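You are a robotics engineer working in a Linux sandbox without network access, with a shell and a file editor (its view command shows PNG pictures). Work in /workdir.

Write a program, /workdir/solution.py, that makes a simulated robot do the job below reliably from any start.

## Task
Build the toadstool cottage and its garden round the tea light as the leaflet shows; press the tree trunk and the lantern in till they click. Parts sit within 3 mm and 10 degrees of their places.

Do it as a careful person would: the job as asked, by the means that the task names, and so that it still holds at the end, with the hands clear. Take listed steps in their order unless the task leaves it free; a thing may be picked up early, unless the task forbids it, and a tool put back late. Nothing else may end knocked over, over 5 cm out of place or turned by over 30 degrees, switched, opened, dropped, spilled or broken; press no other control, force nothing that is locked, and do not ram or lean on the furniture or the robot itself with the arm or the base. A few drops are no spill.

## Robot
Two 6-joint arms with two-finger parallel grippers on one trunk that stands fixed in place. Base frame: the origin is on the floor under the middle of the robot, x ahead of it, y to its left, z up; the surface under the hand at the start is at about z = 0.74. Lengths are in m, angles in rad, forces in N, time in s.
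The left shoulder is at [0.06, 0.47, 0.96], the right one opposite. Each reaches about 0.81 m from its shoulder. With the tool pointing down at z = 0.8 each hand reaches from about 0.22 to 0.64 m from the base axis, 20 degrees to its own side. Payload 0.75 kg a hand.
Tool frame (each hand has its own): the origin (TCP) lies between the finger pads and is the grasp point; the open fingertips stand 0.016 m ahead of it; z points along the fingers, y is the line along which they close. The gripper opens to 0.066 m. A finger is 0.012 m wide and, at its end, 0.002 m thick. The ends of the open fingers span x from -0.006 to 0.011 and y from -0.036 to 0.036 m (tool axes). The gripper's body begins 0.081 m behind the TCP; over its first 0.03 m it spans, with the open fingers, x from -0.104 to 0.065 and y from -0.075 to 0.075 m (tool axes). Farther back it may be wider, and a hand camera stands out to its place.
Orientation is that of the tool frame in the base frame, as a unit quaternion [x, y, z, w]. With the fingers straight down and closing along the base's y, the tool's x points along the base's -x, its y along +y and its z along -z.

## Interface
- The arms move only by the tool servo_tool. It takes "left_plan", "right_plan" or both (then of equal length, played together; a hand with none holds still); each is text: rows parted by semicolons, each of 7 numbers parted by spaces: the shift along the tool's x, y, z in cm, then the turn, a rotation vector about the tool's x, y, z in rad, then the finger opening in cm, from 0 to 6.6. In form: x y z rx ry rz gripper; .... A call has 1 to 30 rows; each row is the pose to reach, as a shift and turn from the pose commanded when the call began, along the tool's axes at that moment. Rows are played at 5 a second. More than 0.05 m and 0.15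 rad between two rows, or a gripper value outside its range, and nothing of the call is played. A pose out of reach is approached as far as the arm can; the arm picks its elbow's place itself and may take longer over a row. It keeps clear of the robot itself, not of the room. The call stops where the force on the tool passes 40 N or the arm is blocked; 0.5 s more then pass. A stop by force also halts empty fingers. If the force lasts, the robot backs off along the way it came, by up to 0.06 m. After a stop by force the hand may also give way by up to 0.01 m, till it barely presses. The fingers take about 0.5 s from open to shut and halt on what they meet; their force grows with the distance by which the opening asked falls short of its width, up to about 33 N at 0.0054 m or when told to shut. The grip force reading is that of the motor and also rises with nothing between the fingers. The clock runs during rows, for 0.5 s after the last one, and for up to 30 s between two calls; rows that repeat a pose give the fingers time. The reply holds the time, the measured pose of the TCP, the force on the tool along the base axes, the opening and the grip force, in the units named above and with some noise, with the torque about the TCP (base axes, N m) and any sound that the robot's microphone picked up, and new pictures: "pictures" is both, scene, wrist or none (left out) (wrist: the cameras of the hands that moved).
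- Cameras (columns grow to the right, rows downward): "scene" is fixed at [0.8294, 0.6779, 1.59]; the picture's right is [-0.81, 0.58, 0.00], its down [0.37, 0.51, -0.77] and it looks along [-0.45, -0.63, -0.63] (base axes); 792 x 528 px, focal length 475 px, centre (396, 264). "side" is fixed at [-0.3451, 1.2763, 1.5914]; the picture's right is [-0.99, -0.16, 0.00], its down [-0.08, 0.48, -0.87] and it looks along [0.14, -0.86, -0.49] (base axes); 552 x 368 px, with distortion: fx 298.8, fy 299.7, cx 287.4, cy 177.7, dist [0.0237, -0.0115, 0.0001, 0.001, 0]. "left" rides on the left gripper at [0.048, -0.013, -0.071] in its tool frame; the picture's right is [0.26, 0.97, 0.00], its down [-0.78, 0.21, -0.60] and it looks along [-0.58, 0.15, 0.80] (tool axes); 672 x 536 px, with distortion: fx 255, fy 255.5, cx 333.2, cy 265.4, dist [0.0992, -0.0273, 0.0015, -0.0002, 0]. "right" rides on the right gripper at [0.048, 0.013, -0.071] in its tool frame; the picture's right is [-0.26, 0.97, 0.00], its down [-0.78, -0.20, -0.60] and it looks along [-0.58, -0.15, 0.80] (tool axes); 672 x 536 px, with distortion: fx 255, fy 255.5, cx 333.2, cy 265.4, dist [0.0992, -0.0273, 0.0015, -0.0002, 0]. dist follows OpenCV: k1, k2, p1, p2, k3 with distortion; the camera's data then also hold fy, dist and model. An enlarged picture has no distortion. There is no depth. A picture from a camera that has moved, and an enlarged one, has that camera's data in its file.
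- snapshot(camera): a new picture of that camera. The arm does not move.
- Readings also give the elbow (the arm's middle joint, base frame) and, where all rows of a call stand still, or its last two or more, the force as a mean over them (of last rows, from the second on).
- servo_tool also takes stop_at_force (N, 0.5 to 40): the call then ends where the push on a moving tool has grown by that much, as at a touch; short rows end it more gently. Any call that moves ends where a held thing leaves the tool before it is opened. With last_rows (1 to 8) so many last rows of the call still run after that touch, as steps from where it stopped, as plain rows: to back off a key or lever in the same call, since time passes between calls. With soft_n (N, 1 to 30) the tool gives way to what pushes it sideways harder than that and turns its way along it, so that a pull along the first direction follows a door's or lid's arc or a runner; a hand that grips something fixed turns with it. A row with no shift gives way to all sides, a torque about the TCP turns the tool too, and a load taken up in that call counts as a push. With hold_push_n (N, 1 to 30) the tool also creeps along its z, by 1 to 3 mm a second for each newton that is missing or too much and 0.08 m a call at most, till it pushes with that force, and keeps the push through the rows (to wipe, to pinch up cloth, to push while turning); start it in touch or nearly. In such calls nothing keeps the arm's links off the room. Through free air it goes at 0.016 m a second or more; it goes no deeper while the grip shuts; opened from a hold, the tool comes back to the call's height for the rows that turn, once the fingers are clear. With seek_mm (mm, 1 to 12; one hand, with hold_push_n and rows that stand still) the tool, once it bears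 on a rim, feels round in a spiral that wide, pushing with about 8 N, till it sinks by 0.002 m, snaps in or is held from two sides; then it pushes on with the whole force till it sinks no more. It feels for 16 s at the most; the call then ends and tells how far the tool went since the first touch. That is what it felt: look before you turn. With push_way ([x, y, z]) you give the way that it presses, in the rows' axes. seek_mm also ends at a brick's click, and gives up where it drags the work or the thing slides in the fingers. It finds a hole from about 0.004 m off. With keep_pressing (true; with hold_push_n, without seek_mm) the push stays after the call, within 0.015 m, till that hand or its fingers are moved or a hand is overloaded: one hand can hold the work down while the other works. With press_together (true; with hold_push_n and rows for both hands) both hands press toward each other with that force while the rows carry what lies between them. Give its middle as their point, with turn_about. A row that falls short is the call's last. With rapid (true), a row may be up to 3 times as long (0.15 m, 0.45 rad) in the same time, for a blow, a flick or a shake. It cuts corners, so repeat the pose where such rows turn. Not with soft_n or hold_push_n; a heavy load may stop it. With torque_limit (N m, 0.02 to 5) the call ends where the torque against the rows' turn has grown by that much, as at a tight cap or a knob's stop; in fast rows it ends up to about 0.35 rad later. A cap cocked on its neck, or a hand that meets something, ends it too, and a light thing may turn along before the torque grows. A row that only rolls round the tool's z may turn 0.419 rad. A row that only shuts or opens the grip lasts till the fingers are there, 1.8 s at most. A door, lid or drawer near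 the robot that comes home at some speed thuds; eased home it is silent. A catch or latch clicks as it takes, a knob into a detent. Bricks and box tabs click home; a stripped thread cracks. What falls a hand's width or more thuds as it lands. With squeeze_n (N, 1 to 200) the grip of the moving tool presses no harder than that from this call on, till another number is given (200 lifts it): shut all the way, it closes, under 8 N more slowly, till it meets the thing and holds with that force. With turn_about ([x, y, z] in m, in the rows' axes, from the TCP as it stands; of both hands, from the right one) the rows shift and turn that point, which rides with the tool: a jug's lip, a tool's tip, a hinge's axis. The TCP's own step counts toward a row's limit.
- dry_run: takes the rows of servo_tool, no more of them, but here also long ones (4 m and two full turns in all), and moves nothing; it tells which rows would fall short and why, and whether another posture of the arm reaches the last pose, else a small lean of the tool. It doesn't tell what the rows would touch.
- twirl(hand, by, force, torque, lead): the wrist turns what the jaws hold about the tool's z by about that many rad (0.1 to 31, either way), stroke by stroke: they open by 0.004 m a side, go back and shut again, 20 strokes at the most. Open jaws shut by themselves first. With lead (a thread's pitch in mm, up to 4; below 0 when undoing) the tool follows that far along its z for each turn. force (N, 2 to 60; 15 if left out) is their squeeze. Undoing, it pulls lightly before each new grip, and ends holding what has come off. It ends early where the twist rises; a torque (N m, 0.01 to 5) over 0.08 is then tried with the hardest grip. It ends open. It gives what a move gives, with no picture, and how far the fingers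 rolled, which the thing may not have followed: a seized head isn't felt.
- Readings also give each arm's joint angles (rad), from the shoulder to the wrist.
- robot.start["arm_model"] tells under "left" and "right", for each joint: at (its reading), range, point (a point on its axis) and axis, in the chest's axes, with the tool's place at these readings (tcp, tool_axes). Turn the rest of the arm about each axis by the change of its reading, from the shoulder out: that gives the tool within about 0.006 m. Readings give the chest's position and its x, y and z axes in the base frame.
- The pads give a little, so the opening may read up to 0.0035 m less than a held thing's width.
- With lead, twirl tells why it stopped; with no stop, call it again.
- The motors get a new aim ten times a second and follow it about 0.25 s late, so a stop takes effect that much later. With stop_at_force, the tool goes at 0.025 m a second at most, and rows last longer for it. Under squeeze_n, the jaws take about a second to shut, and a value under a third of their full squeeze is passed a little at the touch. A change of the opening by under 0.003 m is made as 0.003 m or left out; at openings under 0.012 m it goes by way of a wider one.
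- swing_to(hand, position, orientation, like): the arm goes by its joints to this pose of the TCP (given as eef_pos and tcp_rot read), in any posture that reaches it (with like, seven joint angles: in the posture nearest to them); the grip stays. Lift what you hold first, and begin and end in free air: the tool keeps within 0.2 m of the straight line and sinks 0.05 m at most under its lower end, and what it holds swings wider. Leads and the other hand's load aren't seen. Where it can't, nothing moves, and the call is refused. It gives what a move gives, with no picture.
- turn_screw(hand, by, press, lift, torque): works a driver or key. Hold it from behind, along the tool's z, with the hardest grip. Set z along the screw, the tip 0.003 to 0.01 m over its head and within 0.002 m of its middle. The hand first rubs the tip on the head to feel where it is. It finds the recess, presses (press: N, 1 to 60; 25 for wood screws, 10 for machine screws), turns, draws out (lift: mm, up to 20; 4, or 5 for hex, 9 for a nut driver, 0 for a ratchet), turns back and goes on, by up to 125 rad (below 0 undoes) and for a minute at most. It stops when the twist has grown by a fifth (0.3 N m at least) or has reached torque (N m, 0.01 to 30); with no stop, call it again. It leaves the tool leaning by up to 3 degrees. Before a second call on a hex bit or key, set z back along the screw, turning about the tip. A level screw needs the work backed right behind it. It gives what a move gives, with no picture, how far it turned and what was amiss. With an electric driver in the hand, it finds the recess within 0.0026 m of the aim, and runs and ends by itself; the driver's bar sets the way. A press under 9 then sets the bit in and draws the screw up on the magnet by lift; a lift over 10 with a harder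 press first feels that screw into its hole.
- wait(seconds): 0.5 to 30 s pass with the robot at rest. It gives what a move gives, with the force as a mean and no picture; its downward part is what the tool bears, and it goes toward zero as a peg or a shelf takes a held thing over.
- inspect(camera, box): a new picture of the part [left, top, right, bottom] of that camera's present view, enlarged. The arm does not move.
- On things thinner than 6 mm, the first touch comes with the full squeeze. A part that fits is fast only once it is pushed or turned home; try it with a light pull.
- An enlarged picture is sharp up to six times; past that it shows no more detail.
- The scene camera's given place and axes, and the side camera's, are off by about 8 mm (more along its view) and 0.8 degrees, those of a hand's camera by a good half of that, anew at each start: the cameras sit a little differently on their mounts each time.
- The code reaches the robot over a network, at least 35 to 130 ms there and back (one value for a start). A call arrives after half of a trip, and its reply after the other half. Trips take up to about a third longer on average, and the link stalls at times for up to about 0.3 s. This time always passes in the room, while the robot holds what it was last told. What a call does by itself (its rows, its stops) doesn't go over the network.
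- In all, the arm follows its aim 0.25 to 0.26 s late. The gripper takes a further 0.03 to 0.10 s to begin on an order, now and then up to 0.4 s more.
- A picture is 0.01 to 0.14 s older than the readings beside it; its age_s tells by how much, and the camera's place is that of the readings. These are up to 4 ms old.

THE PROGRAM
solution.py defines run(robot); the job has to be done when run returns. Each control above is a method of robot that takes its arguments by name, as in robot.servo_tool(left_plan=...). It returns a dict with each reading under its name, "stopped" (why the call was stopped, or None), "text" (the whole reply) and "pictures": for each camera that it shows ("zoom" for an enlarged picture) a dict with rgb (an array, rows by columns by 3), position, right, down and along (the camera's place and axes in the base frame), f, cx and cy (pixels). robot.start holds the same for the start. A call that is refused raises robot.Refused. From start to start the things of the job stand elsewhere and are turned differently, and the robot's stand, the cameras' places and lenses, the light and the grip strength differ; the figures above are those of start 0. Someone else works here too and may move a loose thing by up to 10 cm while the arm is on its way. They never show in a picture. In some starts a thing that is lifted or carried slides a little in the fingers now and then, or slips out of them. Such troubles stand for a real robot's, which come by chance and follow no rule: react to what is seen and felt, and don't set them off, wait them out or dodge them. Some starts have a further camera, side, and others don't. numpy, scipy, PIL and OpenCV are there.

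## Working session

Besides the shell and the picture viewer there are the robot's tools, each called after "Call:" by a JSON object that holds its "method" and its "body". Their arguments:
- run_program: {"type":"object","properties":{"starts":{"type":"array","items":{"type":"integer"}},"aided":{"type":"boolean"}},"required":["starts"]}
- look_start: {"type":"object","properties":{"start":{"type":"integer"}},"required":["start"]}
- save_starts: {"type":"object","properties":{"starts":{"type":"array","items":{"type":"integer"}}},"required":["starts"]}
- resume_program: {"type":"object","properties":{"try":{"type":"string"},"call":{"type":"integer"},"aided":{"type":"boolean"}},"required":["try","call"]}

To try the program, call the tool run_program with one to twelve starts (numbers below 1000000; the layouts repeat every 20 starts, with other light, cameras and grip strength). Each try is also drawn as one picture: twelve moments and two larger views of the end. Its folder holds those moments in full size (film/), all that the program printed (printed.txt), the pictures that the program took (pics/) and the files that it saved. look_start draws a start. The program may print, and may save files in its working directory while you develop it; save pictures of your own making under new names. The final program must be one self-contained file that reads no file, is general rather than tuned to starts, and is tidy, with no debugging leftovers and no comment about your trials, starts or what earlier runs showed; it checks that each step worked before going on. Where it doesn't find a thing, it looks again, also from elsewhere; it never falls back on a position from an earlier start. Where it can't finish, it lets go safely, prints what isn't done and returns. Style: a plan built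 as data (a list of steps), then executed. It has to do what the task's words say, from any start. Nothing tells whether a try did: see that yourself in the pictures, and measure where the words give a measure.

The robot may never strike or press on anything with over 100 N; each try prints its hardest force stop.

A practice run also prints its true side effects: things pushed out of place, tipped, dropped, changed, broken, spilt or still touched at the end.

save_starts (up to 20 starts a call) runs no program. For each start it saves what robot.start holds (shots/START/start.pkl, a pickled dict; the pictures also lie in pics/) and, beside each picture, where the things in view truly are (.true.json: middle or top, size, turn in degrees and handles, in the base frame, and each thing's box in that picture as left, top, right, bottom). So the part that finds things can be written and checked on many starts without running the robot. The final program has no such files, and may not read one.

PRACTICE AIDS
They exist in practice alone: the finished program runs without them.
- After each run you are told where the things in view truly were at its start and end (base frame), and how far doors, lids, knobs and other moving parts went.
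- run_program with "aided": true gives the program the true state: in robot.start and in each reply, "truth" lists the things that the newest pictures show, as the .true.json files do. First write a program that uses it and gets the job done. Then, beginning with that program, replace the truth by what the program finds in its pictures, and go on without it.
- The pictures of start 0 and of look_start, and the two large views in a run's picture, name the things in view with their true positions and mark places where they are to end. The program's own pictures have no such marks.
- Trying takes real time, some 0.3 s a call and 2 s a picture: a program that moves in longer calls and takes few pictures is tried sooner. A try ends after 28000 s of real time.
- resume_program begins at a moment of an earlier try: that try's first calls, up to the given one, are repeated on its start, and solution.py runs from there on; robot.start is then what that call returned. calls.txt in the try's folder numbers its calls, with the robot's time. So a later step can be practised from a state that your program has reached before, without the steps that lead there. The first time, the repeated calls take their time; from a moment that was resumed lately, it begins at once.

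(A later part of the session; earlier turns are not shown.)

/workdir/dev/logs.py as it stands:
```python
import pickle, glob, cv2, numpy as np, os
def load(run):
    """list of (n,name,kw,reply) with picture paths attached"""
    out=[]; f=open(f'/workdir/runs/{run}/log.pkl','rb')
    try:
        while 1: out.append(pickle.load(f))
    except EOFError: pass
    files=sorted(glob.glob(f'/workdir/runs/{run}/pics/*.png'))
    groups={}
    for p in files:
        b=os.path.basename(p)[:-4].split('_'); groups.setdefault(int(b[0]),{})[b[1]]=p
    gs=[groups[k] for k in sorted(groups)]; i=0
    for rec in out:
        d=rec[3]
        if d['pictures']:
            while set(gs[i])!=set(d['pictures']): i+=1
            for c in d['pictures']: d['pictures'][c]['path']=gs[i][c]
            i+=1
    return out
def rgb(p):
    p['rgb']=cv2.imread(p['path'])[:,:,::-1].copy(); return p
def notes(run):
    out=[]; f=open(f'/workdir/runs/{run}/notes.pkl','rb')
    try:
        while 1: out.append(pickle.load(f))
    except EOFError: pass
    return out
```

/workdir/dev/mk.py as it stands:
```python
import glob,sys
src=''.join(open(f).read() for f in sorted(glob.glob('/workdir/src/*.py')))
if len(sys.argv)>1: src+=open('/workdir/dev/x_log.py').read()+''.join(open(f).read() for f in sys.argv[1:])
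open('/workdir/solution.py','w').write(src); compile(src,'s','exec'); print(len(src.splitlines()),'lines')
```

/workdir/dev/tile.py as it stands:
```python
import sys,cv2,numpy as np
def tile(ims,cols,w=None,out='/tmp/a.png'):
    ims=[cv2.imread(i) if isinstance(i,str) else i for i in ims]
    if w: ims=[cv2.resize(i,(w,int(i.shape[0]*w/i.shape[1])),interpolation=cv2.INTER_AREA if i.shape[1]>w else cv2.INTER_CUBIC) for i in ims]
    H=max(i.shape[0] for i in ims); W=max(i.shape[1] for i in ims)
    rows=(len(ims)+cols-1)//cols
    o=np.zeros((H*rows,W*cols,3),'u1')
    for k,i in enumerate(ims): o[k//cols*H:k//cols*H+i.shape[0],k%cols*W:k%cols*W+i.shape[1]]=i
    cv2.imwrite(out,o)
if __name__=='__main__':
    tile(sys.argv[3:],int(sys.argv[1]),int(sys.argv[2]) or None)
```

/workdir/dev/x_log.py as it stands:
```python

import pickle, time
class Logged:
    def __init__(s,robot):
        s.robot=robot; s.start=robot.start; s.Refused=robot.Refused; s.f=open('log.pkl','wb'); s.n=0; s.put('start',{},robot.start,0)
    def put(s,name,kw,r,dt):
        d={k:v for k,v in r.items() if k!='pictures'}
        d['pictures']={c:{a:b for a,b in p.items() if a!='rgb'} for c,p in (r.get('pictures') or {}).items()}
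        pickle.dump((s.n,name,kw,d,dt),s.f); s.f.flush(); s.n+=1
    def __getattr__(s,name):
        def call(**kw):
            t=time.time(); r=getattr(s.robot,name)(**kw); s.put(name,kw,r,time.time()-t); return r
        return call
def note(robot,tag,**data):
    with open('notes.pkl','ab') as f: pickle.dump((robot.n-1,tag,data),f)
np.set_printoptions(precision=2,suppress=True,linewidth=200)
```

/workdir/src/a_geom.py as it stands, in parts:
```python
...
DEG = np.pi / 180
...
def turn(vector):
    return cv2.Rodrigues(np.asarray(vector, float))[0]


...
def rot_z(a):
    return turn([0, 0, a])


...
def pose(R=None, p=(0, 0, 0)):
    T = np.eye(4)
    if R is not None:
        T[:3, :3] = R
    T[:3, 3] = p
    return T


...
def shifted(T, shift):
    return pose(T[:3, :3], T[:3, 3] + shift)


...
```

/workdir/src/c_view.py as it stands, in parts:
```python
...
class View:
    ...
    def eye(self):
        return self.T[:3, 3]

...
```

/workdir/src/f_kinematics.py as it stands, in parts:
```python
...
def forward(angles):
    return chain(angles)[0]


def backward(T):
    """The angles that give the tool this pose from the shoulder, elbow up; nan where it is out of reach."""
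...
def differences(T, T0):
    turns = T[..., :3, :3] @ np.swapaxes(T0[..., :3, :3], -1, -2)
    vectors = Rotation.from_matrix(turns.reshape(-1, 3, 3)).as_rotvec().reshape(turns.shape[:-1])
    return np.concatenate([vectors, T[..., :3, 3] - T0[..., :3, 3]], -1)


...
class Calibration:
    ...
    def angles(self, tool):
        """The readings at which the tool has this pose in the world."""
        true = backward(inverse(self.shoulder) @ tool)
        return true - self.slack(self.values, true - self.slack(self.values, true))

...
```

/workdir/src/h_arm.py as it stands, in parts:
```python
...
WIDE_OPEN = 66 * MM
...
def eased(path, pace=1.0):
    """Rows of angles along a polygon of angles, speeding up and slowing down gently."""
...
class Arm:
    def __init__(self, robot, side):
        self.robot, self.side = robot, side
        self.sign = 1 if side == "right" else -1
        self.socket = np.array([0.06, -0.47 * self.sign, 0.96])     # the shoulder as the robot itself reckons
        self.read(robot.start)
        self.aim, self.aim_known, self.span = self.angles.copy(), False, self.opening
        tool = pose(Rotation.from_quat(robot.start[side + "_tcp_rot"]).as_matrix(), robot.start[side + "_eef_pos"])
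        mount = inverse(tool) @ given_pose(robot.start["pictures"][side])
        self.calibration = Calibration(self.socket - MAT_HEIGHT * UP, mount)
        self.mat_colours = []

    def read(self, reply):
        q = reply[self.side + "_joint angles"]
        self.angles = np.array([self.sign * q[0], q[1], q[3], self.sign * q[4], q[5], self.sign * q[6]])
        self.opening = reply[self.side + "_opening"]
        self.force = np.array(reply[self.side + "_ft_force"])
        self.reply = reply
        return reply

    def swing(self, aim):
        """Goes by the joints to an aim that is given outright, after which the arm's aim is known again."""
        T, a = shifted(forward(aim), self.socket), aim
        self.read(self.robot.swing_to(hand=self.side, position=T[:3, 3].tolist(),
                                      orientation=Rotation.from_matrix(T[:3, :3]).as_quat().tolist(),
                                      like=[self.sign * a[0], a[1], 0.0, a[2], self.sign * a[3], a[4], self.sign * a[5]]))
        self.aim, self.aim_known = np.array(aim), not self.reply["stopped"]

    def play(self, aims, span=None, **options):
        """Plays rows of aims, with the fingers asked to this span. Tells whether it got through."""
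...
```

Call:
{"method": "run_program", "body": {"starts": [0,7]}}

```text
start 0: the program crashed; ended at 1 s after 2 calls; force stops 0; side effects: none; picture: runs/008_start0/film.png
truly, at the start (base frame, m): electric tea light middle [0.431, 0.011, 0.764], turned -13.0 degrees; cottage wall middle [0.322, 0.289, 0.774], turned 92.0 degrees; brown door panel middle [0.347, 0.223, 0.767], turned 145.0 degrees; blue window panel middle [0.615, 0.068, 0.759], turned 107.0 degrees; blue window panel middle [0.557, -0.28, 0.759], turned -125.0 degrees; red toadstool roof middle [0.463, -0.211, 0.774], turned -133.0 degrees; white roof spot middle [0.558, 0.359, 0.75], turned 164.0 degrees; white roof spot middle [0.422, 0.208, 0.759], turned -104.0 degrees; white roof spot middle [0.44, -0.054, 0.759], turned 47.0 degrees; white roof spot middle [0.507, 0.152, 0.759], turned 63.0 degrees; large tree tier middle [0.419, 0.327, 0.757], turned -116.0 degrees; medium tree tier middle [0.654, -0.129, 0.748], turned 79.0 degrees; small tree tier middle [0.5, 0.255, 0.761], turned -90.0 degrees; white fence middle [0.595, -0.165, 0.771], turned -90.0 degrees; white fence middle [0.595, -0.24, 0.771], turned -90.0 degrees; tree trunk middle [0.595, -0.3, 0.788], turned -90.0 degrees
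truly, at the end (base frame, m): electric tea light middle [0.431, 0.011, 0.764], turned -13.0 degrees; cottage wall middle [0.322, 0.289, 0.774], turned 92.0 degrees; brown door panel middle [0.347, 0.223, 0.767], turned 145.0 degrees; blue window panel middle [0.615, 0.068, 0.759], turned 107.0 degrees; blue window panel middle [0.557, -0.28, 0.759], turned -125.0 degrees; red toadstool roof middle [0.463, -0.211, 0.774], turned -133.0 degrees; white roof spot middle [0.558, 0.359, 0.75], turned 164.0 degrees; white roof spot middle [0.422, 0.208, 0.759], turned -104.0 degrees; white roof spot middle [0.44, -0.054, 0.759], turned 47.0 degrees; white roof spot middle [0.507, 0.152, 0.759], turned 63.0 degrees; large tree tier middle [0.419, 0.327, 0.757], turned -116.0 degrees; medium tree tier middle [0.654, -0.129, 0.748], turned 79.0 degrees; small tree tier middle [0.5, 0.255, 0.761], turned -90.0 degrees; white fence middle [0.595, -0.165, 0.771], turned -90.0 degrees; white fence middle [0.595, -0.24, 0.771], turned -90.0 degrees; tree trunk middle [0.595, -0.3, 0.788], turned -90.0 degrees
Traceback (most recent call last):
  File "solution.py", line 954, in run
    robot=Logged(robot); L,R=start(robot); rng=np.random.default_rng(1)
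                             ~~~~~^^^^^^^
  File "solution.py", line 947, in start
    arms[1].swing(arms[1].angles+[0,-0.01,0,0,0,0]); arms[1].play(eased([arms[1].aim,rest(arms[1])]))
                                                     ~~~~~~~~~~~~^^^^^^^^^^^^^^^^^^^^^^^^^^^^^^^^^^^^
  File "solution.py", line 879, in play
    self.read(self.robot.servo_tool(**{self.side + "_plan": plan}, **options))
              ~~~~~~~~~~~~~~~~~~~~~^^^^^^^^^^^^^^^^^^^^^^^^^^^^^^^^^^^^^^^^^^
  File "solution.py", line 930, in call
    t=time.time(); r=getattr(s.robot,name)(**kw); s.put(name,kw,r,time.time()-t); return r
                     ~~~~~~~~~~~~~~~~~~~~~^^^^^^
Refused: 6.61 is not a number from 0 to 6.6

start 7: the program crashed; ended at 4 s after 3 calls; force stops 0; side effects: none; picture: runs/008_start7/film.png
truly, at the start (base frame, m): electric tea light middle [0.268, -0.181, 0.764], turned 44.0 degrees; cottage wall middle [0.599, 0.251, 0.771], turned 86.0 degrees; brown door panel middle [0.472, 0.209, 0.767], turned 146.0 degrees; blue window panel middle [0.299, 0.207, 0.759], turned -44.0 degrees; blue window panel middle [0.369, 0.08, 0.759], turned 9.0 degrees; red toadstool roof middle [0.464, -0.153, 0.774], turned -106.0 degrees; white roof spot middle [0.387, 0.163, 0.759], turned 92.0 degrees; white roof spot middle [0.488, 0.366, 0.759], turned 143.0 degrees; white roof spot middle [0.597, 0.037, 0.75], turned -55.0 degrees; white roof spot middle [0.371, 0.352, 0.759], turned -23.0 degrees; large tree tier middle [0.396, 0.286, 0.757], turned -73.0 degrees; medium tree tier middle [0.337, -0.259, 0.756], turned -166.0 degrees; small tree tier middle [0.45, 0.305, 0.761], turned -90.0 degrees; white fence middle [0.545, -0.115, 0.771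], turned -90.0 degrees; white fence middle [0.545, -0.19, 0.771], turned -90.0 degrees; tree trunk middle [0.545, -0.25, 0.788], turned -90.0 degrees
truly, at the end (base frame, m): electric tea light middle [0.268, -0.181, 0.764], turned 44.0 degrees; cottage wall middle [0.599, 0.251, 0.771], turned 86.0 degrees; brown door panel middle [0.472, 0.209, 0.767], turned 146.0 degrees; blue window panel middle [0.299, 0.207, 0.759], turned -44.0 degrees; blue window panel middle [0.369, 0.08, 0.759], turned 9.0 degrees; red toadstool roof middle [0.464, -0.153, 0.774], turned -106.0 degrees; white roof spot middle [0.387, 0.163, 0.759], turned 92.0 degrees; white roof spot middle [0.488, 0.366, 0.759], turned 143.0 degrees; white roof spot middle [0.597, 0.037, 0.75], turned -55.0 degrees; white roof spot middle [0.371, 0.352, 0.759], turned -23.0 degrees; large tree tier middle [0.396, 0.286, 0.757], turned -73.0 degrees; medium tree tier middle [0.337, -0.259, 0.756], turned -166.0 degrees; small tree tier middle [0.45, 0.305, 0.761], turned -90.0 degrees; white fence middle [0.545, -0.115, 0.771], turned -90.0 degrees; white fence middle [0.545, -0.19, 0.771], turned -90.0 degrees; tree trunk middle [0.545, -0.25, 0.788], turned -90.0 degrees
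Traceback (most recent call last):
  File "solution.py", line 954, in run
    robot=Logged(robot); L,R=start(robot); rng=np.random.default_rng(1)
                             ~~~~~^^^^^^^
  File "solution.py", line 948, in start
    for arm in arms: survey(robot,arm)
                     ~~~~~~^^^^^^^^^^^
  File "solution.py", line 939, in survey
    arm.look(); arm.swing(arm.angles+[0,-0.01,0,0,0,0])
    ~~~~~~~~^^
  File "solution.py", line 888, in look
    picture = self.read(self.robot.snapshot(camera=self.side))["pictures"][self.side]
              ~~~~~~~~~^^^^^^^^^^^^^^^^^^^^^^^^^^^^^^^^^^^^^^^
  File "solution.py", line 856, in read
    q = reply[self.side + "_joint angles"]
        ~~~~~^^^^^^^^^^^^^^^^^^^^^^^^^^^^^
KeyError: 'left_joint angles'
```

```bash
cd /workdir && python - <<'E'
import sys; sys.path.insert(0,'dev')
import logs
L=logs.load('008_start7')
for n,name,kw,d,dt in L[1:]: print(name,dt,d['text'][:700] if name=='snapshot' else d['stopped'])
s=open('src/h_arm.py').read()
s=s.replace('self.angles.copy(), False, self.opening','self.angles.copy(), False, WIDE_OPEN')
s=s.replace('''        picture = self.read(self.robot.snapshot(camera=self.side))["pictures"][self.side]
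''','''        if self.side not in self.reply.get("pictures", {}) or self.reply is self.robot.start:
            self.play([self.aim], pictures="wrist")
        picture = self.reply["pictures"].pop(self.side)
''')
open('src/h_arm.py','w').write(s)
E
python dev/mk.py /tmp/common.py /tmp/exp.py
```

```text
swing_to 0.4937307834625244 None
servo_tool 1.783001184463501 None
snapshot 0.7288947105407715 taken
984 lines
```

Call:
{"method": "run_program", "body": {"starts": [0]}}

```text
start 0: the program ran to its end; ended at 498 s after 295 calls; force stops 0; side effects: none; picture: runs/009_start0/film.png
truly, at the start (base frame, m): electric tea light middle [0.431, 0.011, 0.764], turned -13.0 degrees; cottage wall middle [0.322, 0.289, 0.774], turned 92.0 degrees; brown door panel middle [0.347, 0.223, 0.767], turned 145.0 degrees; blue window panel middle [0.615, 0.068, 0.759], turned 107.0 degrees; blue window panel middle [0.557, -0.28, 0.759], turned -125.0 degrees; red toadstool roof middle [0.463, -0.211, 0.774], turned -133.0 degrees; white roof spot middle [0.558, 0.359, 0.75], turned 164.0 degrees; white roof spot middle [0.422, 0.208, 0.759], turned -104.0 degrees; white roof spot middle [0.44, -0.054, 0.759], turned 47.0 degrees; white roof spot middle [0.507, 0.152, 0.759], turned 63.0 degrees; large tree tier middle [0.419, 0.327, 0.757], turned -116.0 degrees; medium tree tier middle [0.654, -0.129, 0.748], turned 79.0 degrees; small tree tier middle [0.5, 0.255, 0.761], turned -90.0 degrees; white fence middle [0.595, -0.165, 0.771], turned -90.0 degrees; white fence middle [0.595, -0.24, 0.771], turned -90.0 degrees; tree trunk middle [0.595, -0.3, 0.788], turned -90.0 degrees
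truly, at the end (base frame, m): electric tea light middle [0.431, 0.011, 0.764], turned -13.0 degrees; cottage wall middle [0.322, 0.289, 0.774], turned 92.0 degrees; brown door panel middle [0.347, 0.223, 0.767], turned 145.0 degrees; blue window panel middle [0.615, 0.068, 0.759], turned 107.0 degrees; blue window panel middle [0.557, -0.28, 0.759], turned -125.0 degrees; red toadstool roof middle [0.463, -0.211, 0.774], turned -133.0 degrees; white roof spot middle [0.558, 0.359, 0.75], turned 164.0 degrees; white roof spot middle [0.422, 0.208, 0.759], turned -104.0 degrees; white roof spot middle [0.44, -0.054, 0.759], turned 47.0 degrees; white roof spot middle [0.507, 0.152, 0.759], turned 63.0 degrees; large tree tier middle [0.419, 0.327, 0.757], turned -116.0 degrees; medium tree tier middle [0.654, -0.129, 0.748], turned 79.0 degrees; small tree tier middle [0.5, 0.255, 0.761], turned -90.0 degrees; white fence middle [0.595, -0.165, 0.771], turned -90.0 degrees; white fence middle [0.595, -0.24, 0.771], turned -90.0 degrees; tree trunk middle [0.595, -0.3, 0.788], turned -90.0 degrees
left True False [ -3.71 -24.41  -3.13   3.81  -3.76  -6.86]
left True False [  4.13 -20.16  -0.97  -3.32  -0.61   4.49]
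left True False [  1.03  -4.94 -12.75   2.73  -0.23  -0.3 ]
left True False [ -0.32  -2.07  -4.33  12.56  -6.56 -10.54]
left True True [  1.29  -7.61 -15.49  -2.1    0.86  -0.03]
left True True [ 1.65 -9.9  -5.02  8.34 -7.11 -5.08]
left True True [ -2.21 -27.08  -6.44  -2.25   2.5    0.01]
left True True [ -4.3  -27.08 -12.93   5.     1.61 -11.36]
left True True [ 0.67 -5.44 -2.52 -3.15  0.04 -4.62]
left True True [ -5.43  -5.22 -16.5    7.17   4.7   -5.08]
left True True [ -1.02 -18.08  -8.22   4.     2.55   4.04]
right True False [ -1.29  -6.41 -12.13  -0.81  -3.76  -4.14]
right True False [  2.87 -13.16  -3.97  -5.68  -2.61   6.51]
right True False [-3.03 -4.94 -8.75 -4.73 -4.23  1.3 ]
right True False [  0.32  -4.07  -2.33 -14.56  -4.56  10.54]
right True False [-1.29 -7.61 -8.49  6.1  -3.14 -4.97]
right True False [ -1.65  -7.9  -17.02  -2.34   4.89   2.08]
right True False [  2.21 -31.08  -2.44   2.25  -2.5   -2.01]
right True True [  2.3  -27.08 -11.93  -3.     0.61   2.36]
right True True [-0.67 -1.44 -6.52  4.15  0.04  4.62]
right True True [ 3.43 -9.22 -9.5  -4.17  2.7   4.08]
right True True [  5.02 -21.08   0.78  -6.    -4.45   2.96]
```

```bash
cd /workdir/dev && cat > /tmp/t.py <<'E'
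import sys; sys.path.insert(0,'/workdir/dev')
from lib import *
N=logs.notes('009_start0'); L=logs.load('009_start0')
print('real time',sum(r[4] for r in L))
for side in('left','right'):
    for mode in('slow','fast','all','creep'):
        D=[d for n,t,d in N if t=='trial' and d['side']==side and d['mode']==mode]
        e=np.array([d['true']-d['aim'] for d in D])*1e3
        P=np.array([forward(d['true'])[:3,3]-forward(d['aim'])[:3,3] for d in D])*1e3; a=D[0]['aim'][0]; P=P@rot_z(a)
        print(side,mode,'mean',e.mean(0),'sd',e.std(0),'tcp sd (radial,tangential,z)',P.std(0))
        if mode=='creep' or side=='left':
            print(np.c_[e,np.array([d['true']-D[0]['true'] for d in D])[:,:3]*1e3,P-P.mean(0)].round(1))
E
python /tmp/t.py
```

```text
real time 376.3638551235199
left slow mean [ 3.96  5.22 15.81 -0.85 -0.03  1.94] sd [0.92 1.61 2.3  3.13 1.84 2.52] tcp sd (radial,tangential,z) [0.54 0.39 0.77]
[[ 3.7  6.1 16.5 -2.8 -1.3  4.   0.   0.   0.  -0.1 -0.4 -0.7]
 [ 2.8  4.  18.3  0.6 -1.2  1.8  0.8 -4.6  2.9 -0.4 -0.5 -0.1]
 [ 4.1  6.7 14.3  2.7  1.7 -1.8  1.7 -1.6 -0.6 -0.   0.5 -0.5]
 [ 4.2  5.4 18.8 -2.9 -3.6  5.2 -1.5 -1.5  3.9 -0.4 -0.1 -0.8]
 [ 5.1  4.7 12.4 -5.1  2.3  3.6  0.7 -2.  -3.5  0.8  0.2  1.3]
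 [ 4.   2.5 18.7 -0.7  2.2  0.9  0.  -6.9  3.2 -0.9  0.   0.4]
 [ 5.5  3.3 15.7 -2.5  0.3  3.1  0.5 -5.6  1.6  0.2  0.7  1.2]
 [ 2.4  7.4 14.6  5.6  0.4 -2.7 -2.3 -0.6  1.5  0.  -0.3 -0.9]
 [ 3.9  6.9 13.  -2.5 -1.2  3.3  2.  -0.1 -1.9  0.9 -0.2  0.1]]
left fast mean [ 2.35  5.52 18.2  -0.12 -1.65  0.49] sd [0.9  2.6  5.8  2.14 4.05 2.77] tcp sd (radial,tangential,z) [0.98 0.39 0.84]
[[  2.1   4.3  20.9   2.1  -0.3   0.9   0.    0.    0.   -0.9   0.1  -0.4]
 [  0.4   0.9  28.5   4.1 -10.2  -3.3  -0.7  -3.6   6.3  -1.2  -0.7  -0.1]
 [  2.2   3.9  21.1  -2.4  -3.4   1.9   2.1   1.4   0.1  -0.4  -0.4   0.1]
 [  3.1   3.2  23.3  -0.6  -3.5  -1.5   0.1   0.3   0.4  -1.    0.4  -0.2]
 [  2.5   7.3  12.6   0.2   1.7   1.1  -0.4   4.9  -8.7   1.    0.2   0.6]
 [  3.9   6.9  15.4  -2.7   0.    5.3   3.1   3.   -6.    0.4   0.7   0. ]
 [  2.7   6.4  20.3  -2.   -3.    1.2   1.5   3.5  -1.4  -0.6   0.   -1.2]
 [  2.2  10.3  12.4  -1.   -1.6   2.8  -0.4   8.7  -9.6   1.2  -0.2  -0.8]
 [  1.9   6.4   9.4   1.2   5.4  -3.9   1.9   2.2 -12.1   1.5  -0.1   1.9]]
left all mean [ 3.81  5.93  4.98 -1.21  1.44  4.2 ] sd [0.99 1.58 1.58 4.35 1.85 4.75] tcp sd (radial,tangential,z) [0.36 0.59 0.63]
[[  3.8   5.8   6.7  -2.2   0.2   2.1   0.    0.    0.   -0.3  -0.1  -0.4]
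 [  1.9   6.1   4.    0.4   3.6   0.8   0.8   3.5  -4.2  -0.1  -1.    0. ]
 [  3.6   7.9   2.   -1.7   2.1   1.9   0.2   1.8  -5.5   0.6  -0.2  -0.2]
 [  3.3   5.2   6.2   4.    3.5  -1.6   1.6   2.4  -2.8  -0.7   0.2  -0.2]
 [  5.1   3.8   6.9   2.6  -2.8   3.9   1.4   0.2  -0.    0.4   1.2   1. ]
 [  4.9   6.2   3.9  -1.9   2.2   5.    4.2   0.6  -4.3   0.2   0.6   0.2]
 [  5.    6.3   4.4 -12.1   2.1  15.1   4.    1.9  -3.3   0.   -0.5  -0.1]
 [  3.3   8.5   4.1  -0.8   0.6   1.5  -1.2   5.1  -2.4   0.1  -0.3  -1.2]
 [  3.5   3.5   6.6   0.9   1.6   9.    2.2   0.9  -0.9  -0.2   0.    0.9]]
left creep mean [ 3.42  6.59  8.82 -1.46 -0.85  3.52] sd [1.1  1.52 2.   7.13 2.11 7.05] tcp sd (radial,tangential,z) [0.54 0.54 0.67]
[[  3.9   5.5   6.3   0.4   1.7   8.1   0.    0.    0.    0.6   0.5   1.3]
 [  3.9   5.   10.4   0.6  -1.6   6.4  -0.8   0.3   4.9  -0.1   0.5   0.4]
 [  3.9   4.5  10.2   0.7  -3.6   5.   -1.7   0.6   5.6   0.4   0.5   1. ]
 [  2.2   4.8  12.4   4.9  -0.2  -3.   -4.1   1.7   8.5  -1.   -0.   -0.3]
 [  1.6   5.9  11.5   6.3  -0.3  -5.   -5.5   3.7   8.5  -0.9  -0.3  -0.6]
 [  2.2   5.8  10.4   6.4  -0.1  -5.   -5.7   4.3   8.1  -0.5   0.1  -0.2]
 [  2.9   6.1   9.6   6.5  -0.2  -5.   -5.8   5.5   8.1  -0.3   0.6  -0.1]
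 [  2.    5.8   9.4   8.6  -5.3  -8.4  -7.6   5.9   8.7   0.7   0.2   0.7]
 [  2.8   7.7   8.8 -10.2  -1.3  12.1  -7.5   8.6   9.   -0.1  -1.3  -0.6]
 [  3.6   7.3   7.8 -10.9  -1.2  12.3  -7.5   9.    8.7   0.3  -0.9  -0. ]
 [  4.5   6.9   7.5 -11.2  -3.8  12.7  -7.4   9.4   9.2   0.9  -0.4   0.6]
 [  5.1   9.3   6.8  -8.2   2.    7.9  -7.6  12.6   9.3  -0.3   0.3  -1.2]
 [  4.2   8.9   5.9  -7.2   2.1   5.5  -9.3  13.    9.2   0.1  -0.1  -0.6]
 [  5.    8.8   6.4  -7.2  -0.1   5.5  -9.3  13.7  10.5   0.3   0.3  -0.5]]
right slow mean [ 0.73  6.05 16.15 -0.39 -1.25 -1.96] sd [1.37 1.88 3.82 5.54 2.96 6.24] tcp sd (radial,tangential,z) [0.67 0.52 0.38]
right fast mean [-0.9   5.86 13.92  2.07  2.57 -4.41] sd [2.36 3.22 4.64 6.87 2.27 7.22] tcp sd (radial,tangential,z) [1.12 1.24 0.81]
right all mean [-0.85  7.94  2.26 10.13  3.65 -9.88] sd [1.19 2.6  4.61 4.45 3.96 4.93] tcp sd (radial,tangential,z) [0.64 0.52 0.55]
right creep mean [-0.71  6.17  4.5   2.22  2.67 -4.37] sd [ 1.07  1.13  1.42  9.37  2.67 10.58] tcp sd (radial,tangential,z) [0.26 0.7  0.58]
[[ -2.7   4.1   6.5  16.6   1.5 -20.1   0.    0.    0.   -0.3  -0.1   0.5]
 [ -2.8   3.6   7.3  16.5  -2.  -20.2  -0.9   0.4   1.6   0.1  -0.    0.8]
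 [ -2.    7.7   6.6 -10.3  -0.2  10.   -0.9   5.2   1.7  -0.3  -1.6  -1.2]
 [ -1.1   7.4   5.4 -11.8   0.9  11.3  -0.8   5.7   1.3  -0.   -1.2  -0.7]
 [ -0.3   7.4   4.9 -11.5  -0.1  10.9  -0.8   6.5   1.6   0.3  -0.7  -0.5]
 [  0.4   7.    4.   -2.4   6.8   1.8  -0.9   6.9   1.5  -0.6   0.2  -0.7]
 [  1.    6.6   3.2  -2.2   6.8   1.6  -1.1   7.3   1.5  -0.3   0.6  -0.2]
 [ -0.5   6.1   2.5  -0.4   6.8  -1.8  -3.4   7.6   1.6  -0.   -0.2   0.3]
 [  0.2   6.3   2.6  -0.5   4.7  -1.7  -3.5   8.6   2.5   0.3   0.3   0.4]
 [ -0.1   5.8   4.4  -0.8   1.6  -1.5  -4.6   8.9   5.1   0.3   0.2   0.4]
 [ -1.    6.7   4.4   9.4   2.1 -12.7  -6.3  10.6   5.9  -0.    0.4  -0.3]
 [ -0.5   6.3   3.7   9.1   3.2 -12.3  -6.6  11.1   6.    0.1   0.6   0.1]
 [ -0.2   5.8   3.5   9.3   3.2 -12.9  -7.1  11.3   6.6   0.2   0.8   0.5]
 [ -0.3   5.5   4.   10.    2.1 -13.7  -8.   11.9   7.9   0.3   0.8   0.6]]
```

```bash
cd /workdir/dev && cat > /tmp/t.py <<'E'
import sys; sys.path.insert(0,'/workdir/dev')
from lib import *
N=logs.notes('009_start0'); L=logs.load('009_start0')
for side in('right',):
    for mode in('creep',):
        D=[(n,d) for n,t,d in N if t=='trial' and d['side']==side and d['mode']==mode]
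        print(D[0][1]['aim'])
        for n,d in D:
            q=L[n-1][3][side+'_joint angles']; q=np.array(q)[[0,1,3,4,5,6]]
            print(((q-d['aim'])*1e3).round(1),((d['angles']-d['aim'])*1e3).round(1),((d['true']-d['angles'])*1e3).round(1),L[n][3]['clock'])
        print(L[n-1][2],L[n][2])
for nm in set(r[1] for r in L): print(nm,np.median([r[4] for r in L if r[1]==nm and not r[3]['pictures']] or [0]),np.median([r[4] for r in L if r[1]==nm and r[3]['pictures']] or [0]))
E
python /tmp/t.py
```

```text
[ 0.7   0.66  1.5  -0.17  0.38  0.18]
[ -1.1   3.9   5.   14.6   3.2 -18.5] [ -1.1   3.9   5.   14.6   3.2 -18.5] [-1.6  0.2  1.5  2.  -1.7 -1.6] 363.2
[ -2.3   3.1   5.2  14.6  -0.8 -18.5] [ -2.3   3.1   5.2  14.6  -0.8 -18.5] [-0.5  0.5  2.1  1.9 -1.2 -1.7] 365.3
[ -1.5   7.3   4.4 -11.4   1.2  12.5] [ -1.5   7.3   4.4 -11.4   1.2  12.5] [-0.5  0.4  2.2  1.  -1.3 -2.5] 367.4
[ -0.7   6.5   3.6 -11.4   1.2  12.5] [ -0.7   6.5   3.6 -13.4   3.2  12.5] [-0.4  0.9  1.8  1.6 -2.3 -1.3] 369.5
[  0.1   5.7   2.8 -13.4   3.2  12.5] [  0.1   7.7   2.8 -13.4   1.2  12.5] [-0.4 -0.3  2.1  1.9 -1.2 -1.7] 371.6
[ 0.9  6.9  2.  -3.4  8.2  3.5] [ 0.9  6.9  2.  -3.4  8.2  3.5] [-0.5  0.1  2.   0.9 -1.4 -1.8] 373.6
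[ 1.7  6.1  1.2 -3.4  8.2  3.5] [ 1.7  6.1  1.2 -3.4  8.2  3.5] [-0.7  0.5  2.   1.2 -1.3 -2. ] 375.7
[ 0.5  5.3  0.4 -1.4  8.2  0.5] [ 0.5  5.3  0.4 -1.4  8.2  0.5] [-1.   0.8  2.1  1.  -1.4 -2.3] 377.8
[ 1.3  6.5  1.6 -1.4  6.2  0.5] [ 1.3  6.5  1.6 -1.4  6.2  0.5] [-1.1 -0.2  1.   0.9 -1.5 -2.2] 379.8
[ 0.1  5.7  2.8 -1.4  3.2  0.5] [ 0.1  5.7  2.8 -1.4  3.2  0.5] [-0.2  0.1  1.6  0.6 -1.5 -2.1] 381.9
[ -0.1   6.9   4.    7.6   3.2 -10.5] [ -0.1   6.9   4.    7.6   3.2 -10.5] [-0.9 -0.2  0.4  1.8 -1.1 -2.2] 384.0
[  0.7   6.1   3.2   7.6   5.2 -10.5] [  0.7   6.1   3.2   7.6   5.2 -10.5] [-1.2  0.2  0.5  1.5 -2.  -1.8] 386.1
[  1.5   5.3   2.4   7.6   5.2 -11.5] [  1.5   5.3   2.4   7.6   5.2 -11.5] [-1.8  0.5  1.1  1.7 -2.  -1.4] 388.2
[  0.3   5.5   2.6   9.6   3.2 -11.5] [  0.3   5.5   2.6   9.6   3.2 -11.5] [-0.6  0.   1.4  0.4 -1.1 -2.2] 390.3
{'right_plan': '0.07369 -0.04595 0.04419 0.00048 0.00163 0.00056 6.60000; 0.07369 -0.04595 0.04419 0.00048 0.00163 0.00056 6.60000'} {'right_plan': '0.00000 0.00000 0.00000 0.00000 0.00000 0.00000 6.60000', 'pictures': 'wrist'}
inspect 0.0 0.6787229776382446
servo_tool 1.5718092918395996 1.041980504989624
start 0.0 0.0
swing_to 0.6727869510650635 0.0
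```

```bash
cd /workdir && cat > /tmp/exp.py <<'E'
def run(robot):
    robot=Logged(robot); arm=Arm(robot,'right'); arm.swing(arm.angles+[0,-0.01,0,0,0,0])
    for name,a0 in (('A',[0.7,0.5,1.5,-0.17,0.38,0.18]),('B',[0.7,0.5,1.3,-0.17,1.2,0.18])):
        a=np.array(a0); arm.play([*eased([arm.aim,a]),a,a]); arm.swing(a)
        for j,d,n in ((0,1e-6,5),(5,0.002,10),(0,0.0008,14),(1,0.0008,16),(2,0.001,20),(3,0.002,14),(4,0.002,14)):
            out=[]
            for k in range(n):
                a=a+np.eye(6)[j]*d; arm.play([a]); out.append(arm.angles-a)
            print(name,j,d); print(np.round(np.array(out).T*1e3).astype(int))
E
python dev/mk.py /tmp/common.py /tmp/exp.py
```

```text
963 lines
```

Call:
{"method": "run_program", "body": {"starts": [0]}}

```text
start 0: the program ran to its end; ended at 149 s after 191 calls; force stops 0; side effects: none; picture: runs/010_start0/film.png
truly, at the start (base frame, m): electric tea light middle [0.431, 0.011, 0.764], turned -13.0 degrees; cottage wall middle [0.322, 0.289, 0.774], turned 92.0 degrees; brown door panel middle [0.347, 0.223, 0.767], turned 145.0 degrees; blue window panel middle [0.615, 0.068, 0.759], turned 107.0 degrees; blue window panel middle [0.557, -0.28, 0.759], turned -125.0 degrees; red toadstool roof middle [0.463, -0.211, 0.774], turned -133.0 degrees; white roof spot middle [0.558, 0.359, 0.75], turned 164.0 degrees; white roof spot middle [0.422, 0.208, 0.759], turned -104.0 degrees; white roof spot middle [0.44, -0.054, 0.759], turned 47.0 degrees; white roof spot middle [0.507, 0.152, 0.759], turned 63.0 degrees; large tree tier middle [0.419, 0.327, 0.757], turned -116.0 degrees; medium tree tier middle [0.654, -0.129, 0.748], turned 79.0 degrees; small tree tier middle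 [0.5, 0.255, 0.761], turned -90.0 degrees; white fence middle [0.595, -0.165, 0.771], turned -90.0 degrees; white fence middle [0.595, -0.24, 0.771], turned -90.0 degrees; tree trunk middle [0.595, -0.3, 0.788], turned -90.0 degrees
truly, at the end (base frame, m): electric tea light middle [0.431, 0.011, 0.764], turned -13.0 degrees; cottage wall middle [0.322, 0.289, 0.774], turned 92.0 degrees; brown door panel middle [0.347, 0.223, 0.767], turned 145.0 degrees; blue window panel middle [0.615, 0.068, 0.759], turned 107.0 degrees; blue window panel middle [0.557, -0.28, 0.759], turned -125.0 degrees; red toadstool roof middle [0.463, -0.211, 0.774], turned -133.0 degrees; white roof spot middle [0.558, 0.359, 0.75], turned 164.0 degrees; white roof spot middle [0.422, 0.208, 0.759], turned -104.0 degrees; white roof spot middle [0.44, -0.054, 0.759], turned 47.0 degrees; white roof spot middle [0.507, 0.152, 0.759], turned 63.0 degrees; large tree tier middle [0.419, 0.327, 0.757], turned -116.0 degrees; medium tree tier middle [0.654, -0.129, 0.748], turned 79.0 degrees; small tree tier middle [0.5, 0.255, 0.761], turned -90.0 degrees; white fence middle [0.595, -0.165, 0.771], turned -90.0 degrees; white fence middle [0.595, -0.24, 0.771], turned -90.0 degrees; tree trunk middle [0.595, -0.3, 0.788], turned -90.0 degrees
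 2   2   2   2   2   2   2   2   2   2   4   4   4]
 [ 11  11  -5  -5  -5  -5  -5  -6  -6  13  13  13  11  11]]
A 4 0.002
[[  1   1   1   1   1   1   1   1  -1  -1  -1  -1  -1  -1]
 [ 11  11  11  11  11  11  11  11  11  11  11  11  11  11]
 [  9   9   9   9   9   9   9   9  11  11  11  11  11  11]
 [-10 -10 -10  -1   1   1   1   1  13  13   8   8   8   8]
 [  2   0  -2   6   4   2   0  -2  -4  -6   5   3   1  -1]
 [ 11  11  11   2   1   1   1   1  -8 -10 -10 -10 -10 -10]]
B 0 1e-06
[[ 0  0  0  0  0]
 [24 24 24 24 24]
 [11 11 11  9  9]
 [ 6  6  6  6  4]
 [ 1  1  1  1  3]
 [-2 -2 -2 -2 -2]]
B 5 0.002
[[  0   0   0   0   0   0   0   0   0   0]
 [ 24  24  24  24  24  24  22  22  22  22]
 [  9   9   9   7   9   9   9   9   9   9]
 [  4   4   4   4   4   4   4   4   4   4]
 [  3   3   3   3  -1  -1  -1  -1   3   3]
 [ -4  -6  -8 -10  -3  -5  -7  -9  -4  -6]]
B 0 0.0008
[[-1 -2 -2 -3 -4 -5 -3 -3 -4 -3 -4 -3 -3 -4]
 [22 22 22 22 22 22 22 22 22 22 22 22 22 22]
 [ 9  7  7  7  7  7  4  4  4  4  4  2  2  2]
 [ 4  4  4  4  4  4  4  4  4  4  4  4  4  4]
 [ 4  4  4  4  4  4  8  8  8  8  8  8  8  8]
 [-6 -6 -6 -5 -5 -5 -3 -3 -1 -3 -3 -3 -3 -3]]
B 1 0.0008
[[-4 -4 -2 -2 -2 -2 -1 -1 -1 -1 -1  1  1  1  1  1]
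 [21 20 20 19 18 17 16 16 15 14 13 12 12 11 10  9]
 [ 2  2  2  2  2  2  2  2  2  6  6  6  6  6  6  6]
 [ 4  4  4  4  4  2  2  2  2  2  2  1  1  1  1 -1]
 [ 8  8  8  8  8  8  4  4  4  1 -1 -1 -1 -1 -1 -1]
 [-3 -3 -3 -3 -3 -3 -1 -1 -1 -1 -1  1  1  1  1  1]]
B 2 0.001
[[ 1  1  1  1  1  1  1  1  1  3  3  3  3  3  3  3  3  3  3  3]
 [ 9  9 11 11 11 11 11 11 11 11 11 11 11 11 11 11 11 11 12 12]
 [ 5  5  4  3  2  1  2  1  0 -1 -2 -3  1  2  4  5  4  8  7  6]
 [-1 -1  1  1  1  1  1  1  1 -3 -3 -3 -3 -3 -3 -3 -3 -3  1  1]
 [-3 -4  1  1  1  1  1  1  1  1  1  1  1  1  1 -1 -1 -4 -4 -4]
 [ 2  2  2  1  1  1  1  1  1  2  2  2  2  2  2  2  2  2 -1 -1]]
B 3 0.002
[[ 3  3  3  3  3  3  3  3  3  3  3  3  3  3]
 [12 12 12 12 12 12 12 12 12 12 12 12 12 12]
 [ 6  8  8  8  8  8  8  8  8  8  8  8  8  8]
 [-1 -3 -5 -7 -9 -8 -6 -7 -7 -5 -7 -6 -8 -8]
 [-4 -4 -4 -4 -4 -4 -4 -4 -4 -3 -3 -1 -1  1]
 [-1 -1 -1 -1 -1  6  6  6  6  6  6  4  4  4]]
B 4 0.002
[[  3   3   3   3   3   3   3   3   3   3   3   3   3   3]
 [ 12  12  12  12  12  12  12  12  12  12  12  12  12  12]
 [  8   8   8   8   8   8   8   8   8  15  13  13  13  13]
 [ -8  -6  -5  -5  -3  -3  -3  -3  -3  -1   1   1  -3  -3]
 [ -1  -3  -5  -7   1  -1  -3  -5  -7  -7  -6  -8 -10 -12]
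 [  4   4   4   4   2   2   2   2   2   1  -1  -1  -1  -1]]
```

```bash
cd /workdir && head -49 runs/010_start0/printed.txt
```

```text
A 0 1e-06
[[ 2  2  2  2  2]
 [ 8  8  8  8  8]
 [ 1  1  3  3  3]
 [-5 -5 -5 -5 -5]
 [ 9  9  9  9  9]
 [ 7  7  7  7  7]]
A 5 0.002
[[  2   2   2   2   2   2   2   2   2   2]
 [  8   8   8   8  10  10  10  10  10  10]
 [  3   3   3   3   3   3   3   3   3   3]
 [ -5   4   6   6   6   2   2   2   2   2]
 [  9   9   9   9   9   9   9   9   9   9]
 [  5  -4  -6  -8 -10  -2  -4  -6  -8 -10]]
A 0 0.0008
[[  1   0   0  -1  -2   0   1   1   0   1   0  -1  -1  -1]
 [ 10  10  10  10  10  11  11  11  11  11  11  11  11  11]
 [  3   3   3   3   3   3   3   3   3   6   4   4   4   4]
 [  2   1  -3  -6  -6 -12 -12 -13 -13   2   2   2   2  -1]
 [  9   9   9   9   9   9  11  11  11   0   2   2   2   2]
 [-10  -6  -3   1   1   8   8  11  11  -3  -3  -3  -3   2]]
A 1 0.0008
[[-1 -1 -1 -1 -1 -1 -1 -1 -1  1  1  1  1  1  1  1]
 [10  9 11 10  9  8  7  7  6  7  6  7  7  7  6  5]
 [ 4  4  4  4  4  4  8  8 10 10 10 10 10 10 10 10]
 [-1 -1 -1 -1 -1 -1 -6 -6 -8 -8 -5 -5 -5 -5 -5 -6]
 [ 2  2  2  2  2  2  0 -1 -3  6  6  6  6  6  6  6]
 [ 2  2  2  2  2  2  8  9  9  9  9  9  9  9  9  9]]
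A 2 0.001
[[  1   1   1   1   1   1   1   1   1   1   1   1   1   1   1   1   1   1   1   1]
 [  5   5   5   5   5   5   5   7   7   7   7   7   7   7   7   7   7   7   7   9]
 [  9   8   8   7   6   5   6   5   9   8   7   6   7   6   9   8   8   7   8   7]
 [ -6  -6  -6  -5  -3  -3  -3  -3  -5  -5   2   2   2   2   2   2   2   1 -10 -12]
 [  2   2  -1   2   2   2   2   2  -1  -1   4   4   4   4   4   2  -1  -1   2   2]
 [  9   9  11   9   8   9   9   9   9   9   2   2   2   2   2   2   4   4  11  11]]
A 3 0.002
[[  1   1   1   1   1   1   1   1   1   1   1   1   1   1]
 [  9   9   9   9   9   9   9   9   9   9   9   9   9   9]
 [  7   7   7   9   9   9   9   9   9   9   9   9   9   9]
 [-14 -14   9   7   5   3   1   6   4  -7  -9 -11  -8 -10]
 [  2   2   2   2   2   2   2   2   2   2   2   4   4   4]
 [ 11  11  -5  -5  -5  -5  -5  -6  -6  13  13  13  11  11]]
A 4 0.002
[[  1   1   1   1   1   1   1   1  -1  -1  -1  -1  -1  -1]
 [ 11  11  11  11  11  11  11  11  11  11  11  11  11  11]
 [  9   9   9   9   9   9   9   9  11  11  11  11  11  11]
 [-10 -10 -10  -1   1   1   1   1  13  13   8   8   8   8]
 [  2   0  -2   6   4   2   0  -2  -4  -6   5   3   1  -1]
 [ 11  11  11   2   1   1   1   1  -8 -10 -10 -10 -10 -10]]
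```

```bash
cd /workdir/dev && cat > /tmp/t.py <<'E'
import sys; sys.path.insert(0,'/workdir/dev')
from lib import *
L=logs.load('010_start0'); sock=np.array([0.06,-0.47,0.96]); T=None; D=[]
for n,name,kw,d,dt in L[1:]:
    if name=='swing_to': T=pose(Rotation.from_quat(kw['orientation']).as_matrix(),kw['position']); continue
    rows=np.array([[float(x) for x in r.split()] for r in kw['right_plan'].split(';')]); T=T@pose(turn(rows[-1,3:6]),rows[-1,:3]/100)
    if len(rows)==1: D.append((T,np.array(d['right_joint angles'])[[0,1,3,4,5,6]]))
Ts=np.array([d[0] for d in D]); Q=np.array([d[1] for d in D])
def ev(R,p):
    T=Ts.copy(); T[:,:3,:3]=R; T[:,:3,3]=p-sock; e=Q-backward(T); de=np.diff(e,axis=0); de=np.delete(de,92,0); return np.sqrt((de**2).mean(0))*1e3, e[:93].std(0)*1e3
R=Rotation.from_matrix(Ts[:,:3,:3]); p=Ts[:,:3,3]
print('none',*ev(R.as_matrix(),p)); res=[]
for st in (0.002,0.0025,0.004,0.005,0.008,0.5*DEG,0.01,0.02,DEG):
    rd=lambda x:np.round(x/st)*st
    res.append((ev(Rotation.from_quat(rd(R.as_quat())).as_matrix(),p),'quat',st)); res.append((ev(Rotation.from_rotvec(rd(R.as_rotvec())).as_matrix(),p),'rotvec',st))
    res.append((ev(Rotation.from_matrix(rd(R.as_matrix())).as_matrix(),p),'mat',st))
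    for seq in('xyz','XYZ','ZYZ','zxy','yxz'): res.append((ev(Rotation.from_euler(seq,rd(R.as_euler(seq))).as_matrix(),p),seq,st))
for r in sorted(res,key=lambda r:r[0][0][3:].sum())[:6]: print(r)
E=differences(forward(Q),np.array([shifted(T,-sock) for T in Ts]))
for a,b in((5,15),(15,29),(29,45),(45,65),(65,79),(79,93)): print(np.round(np.array([T[:3,:3].T@e[:3] for T,e in zip(Ts[a:b],E[a:b])]).T*1e3).astype(int)); print(np.round(E[a:b,3:].T*1e3,1))
E
python /tmp/t.py
```

```text
none [0.52 0.51 1.14 3.05 2.07 2.98] [1.04 1.89 2.92 6.11 3.89 7.13]
((array([0.56, 0.55, 1.25, 3.04, 2.15, 3.18]), array([1.1 , 1.86, 3.23, 6.16, 4.48, 7.13])), 'ZYZ', 0.002)
((array([0.56, 0.53, 1.26, 3.39, 2.37, 3.27]), array([1.01, 1.89, 2.97, 6.44, 4.08, 7.39])), 'mat', 0.002)
((array([0.56, 0.6 , 1.45, 3.47, 2.3 , 3.5 ]), array([1.02, 1.89, 2.82, 6.5 , 3.71, 7.44])), 'mat', 0.0025)
((array([0.59, 0.65, 1.31, 3.6 , 2.44, 3.48]), array([1.06, 1.9 , 2.91, 6.42, 3.98, 7.39])), 'rotvec', 0.002)
((array([0.58, 0.63, 1.33, 3.69, 2.32, 3.68]), array([1.02, 1.82, 2.73, 6.74, 3.54, 7.53])), 'yxz', 0.002)
((array([0.57, 0.65, 1.42, 3.57, 2.37, 3.75]), array([1.07, 1.89, 2.95, 6.28, 3.92, 6.85])), 'xyz', 0.002)
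[[  2  -1  -2  -2  -2   0   0   0   0   0]
 [ 19  20  20  20  22  22  22  22  22  22]
 [ -2  -2  -3  -5  -7  -2  -4  -6  -8 -10]]
[[-2.2 -2.6 -2.7 -2.7 -2.8 -2.6 -2.6 -2.6 -2.6 -2.6]
 [-1.1 -0.6 -0.5 -0.5 -0.6 -0.8 -0.8 -0.8 -0.8 -0.8]
 [-7.2 -7.3 -7.3 -7.3 -8.6 -8.5 -8.5 -8.5 -8.5 -8.5]]
[[  1   2   4   5   6   7   6   7   8  -1   0   1   1   2]
 [ 22  22  22  21  21  22  24  24  24  17  17  17  17  17]
 [-10  -6  -6  -5  -4  -4  -5  -2  -2  -3  -2  -2  -1   1]]
[[-2.3 -1.9 -1.4 -1.  -0.6 -1.2 -1.8 -1.5 -1.2 -2.  -1.5 -1.2 -0.9 -0.8]
 [-1.2 -1.6 -2.2 -2.7 -3.1 -2.4 -2.1 -2.5 -2.9 -0.8 -1.  -1.4 -1.8 -1.8]
 [-8.5 -8.5 -8.5 -8.4 -8.4 -9.  -9.2 -9.2 -9.2 -9.1 -8.6 -8.6 -8.6 -8.6]]
[[ 2  2  2  2  2  2  4  4  4  4  3  3  3  3  3  4]
 [16 15 16 16 15 14 15 13 12 22 22 23 22 22 21 20]
 [ 1  1  1  1  1  1  2  3  1  0  3  3  3  3  3  2]]
[[-0.8 -0.8 -0.8 -0.8 -0.8 -0.7 -1.1 -1.  -1.1 -2.7 -2.9 -2.9 -2.9 -2.9 -2.9 -2.8]
 [-1.8 -1.8 -1.8 -1.8 -1.8 -1.8 -2.5 -2.4 -2.6 -2.8 -2.6 -2.6 -2.6 -2.6 -2.6 -2.6]
 [-8.1 -7.6 -8.3 -7.8 -7.3 -6.9 -7.7 -7.1 -7.1 -9.  -8.5 -9.3 -8.8 -8.9 -8.4 -7.9]]
[[ 3  3  2  2  2  2  2  2  2  2  0  0  0  0  0  0 -1  0  4  5]
 [16 15 12 14 13 12 13 14 15 14 18 17 18 17 20 17 14 13 16 17]
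 [ 2  2  4  3  4  5  5  5  3  3  2  2  2  2  2  2  4  3  0 -2]]
[[-2.2 -2.  -1.8 -1.9 -1.8 -1.6 -1.8 -1.7 -2.1 -1.9 -2.5 -2.3 -2.5 -2.3 -3.  -2.6 -2.3 -2.1 -2.  -1.7]
 [-2.  -1.8 -1.4 -1.6 -1.3 -1.1 -1.3 -1.2 -1.6 -1.5 -1.5 -1.3 -1.5 -1.4 -1.9 -1.5 -1.1 -1.  -2.1 -2.1]
 [-7.  -6.6 -6.2 -6.2 -5.8 -5.4 -5.8 -6.6 -7.8 -7.4 -7.7 -7.3 -7.7 -7.3 -8.5 -7.8 -7.4 -7.  -7.7 -8.4]]
[[ 6  6 -2 -2 -1  0  1 -1  0  4  5  6  5  5]
 [17 17 19 20 20 20 20 20 20 19 19 21 21 21]
 [-4 -4  2  0 -2 -4 -6 -2 -4  5  3  1  2  0]]
[[-1.6 -1.6 -2.8 -3.2 -3.1 -3.  -2.9 -3.1 -3.  -2.5 -2.4 -2.4 -2.6 -2.5]
 [-2.2 -2.2 -1.  -1.5 -1.6 -1.7 -1.8 -1.6 -1.7 -2.2 -2.3 -2.7 -2.5 -2.6]
 [-8.4 -8.4 -8.7 -9.4 -9.4 -9.4 -9.4 -9.4 -9.4 -9.3 -9.3 -9.5 -9.5 -9.5]]
[[ 5  5  4  3  1  1  1  0 -3 -4  0  0  0 -1]
 [21 19 17 26 24 22 20 18 19 17 27 25 24 22]
 [ 0  0  0 -1  0  0  0  0  4  2 -3 -3 -3 -3]]
[[ -2.4  -2.2  -2.   -3.3  -3.2  -3.   -2.8  -2.6  -2.7  -2.5  -3.4  -3.2  -3.   -2.8]
 [ -2.5  -2.3  -2.   -2.5  -2.2  -1.9  -1.7  -1.5  -1.9  -1.6  -3.2  -3.   -2.7  -2.5]
 [-10.5 -10.2  -9.9 -11.  -10.8 -10.5 -10.3 -10.  -10.7 -10.4 -11.7 -11.5 -11.2 -11. ]]
```

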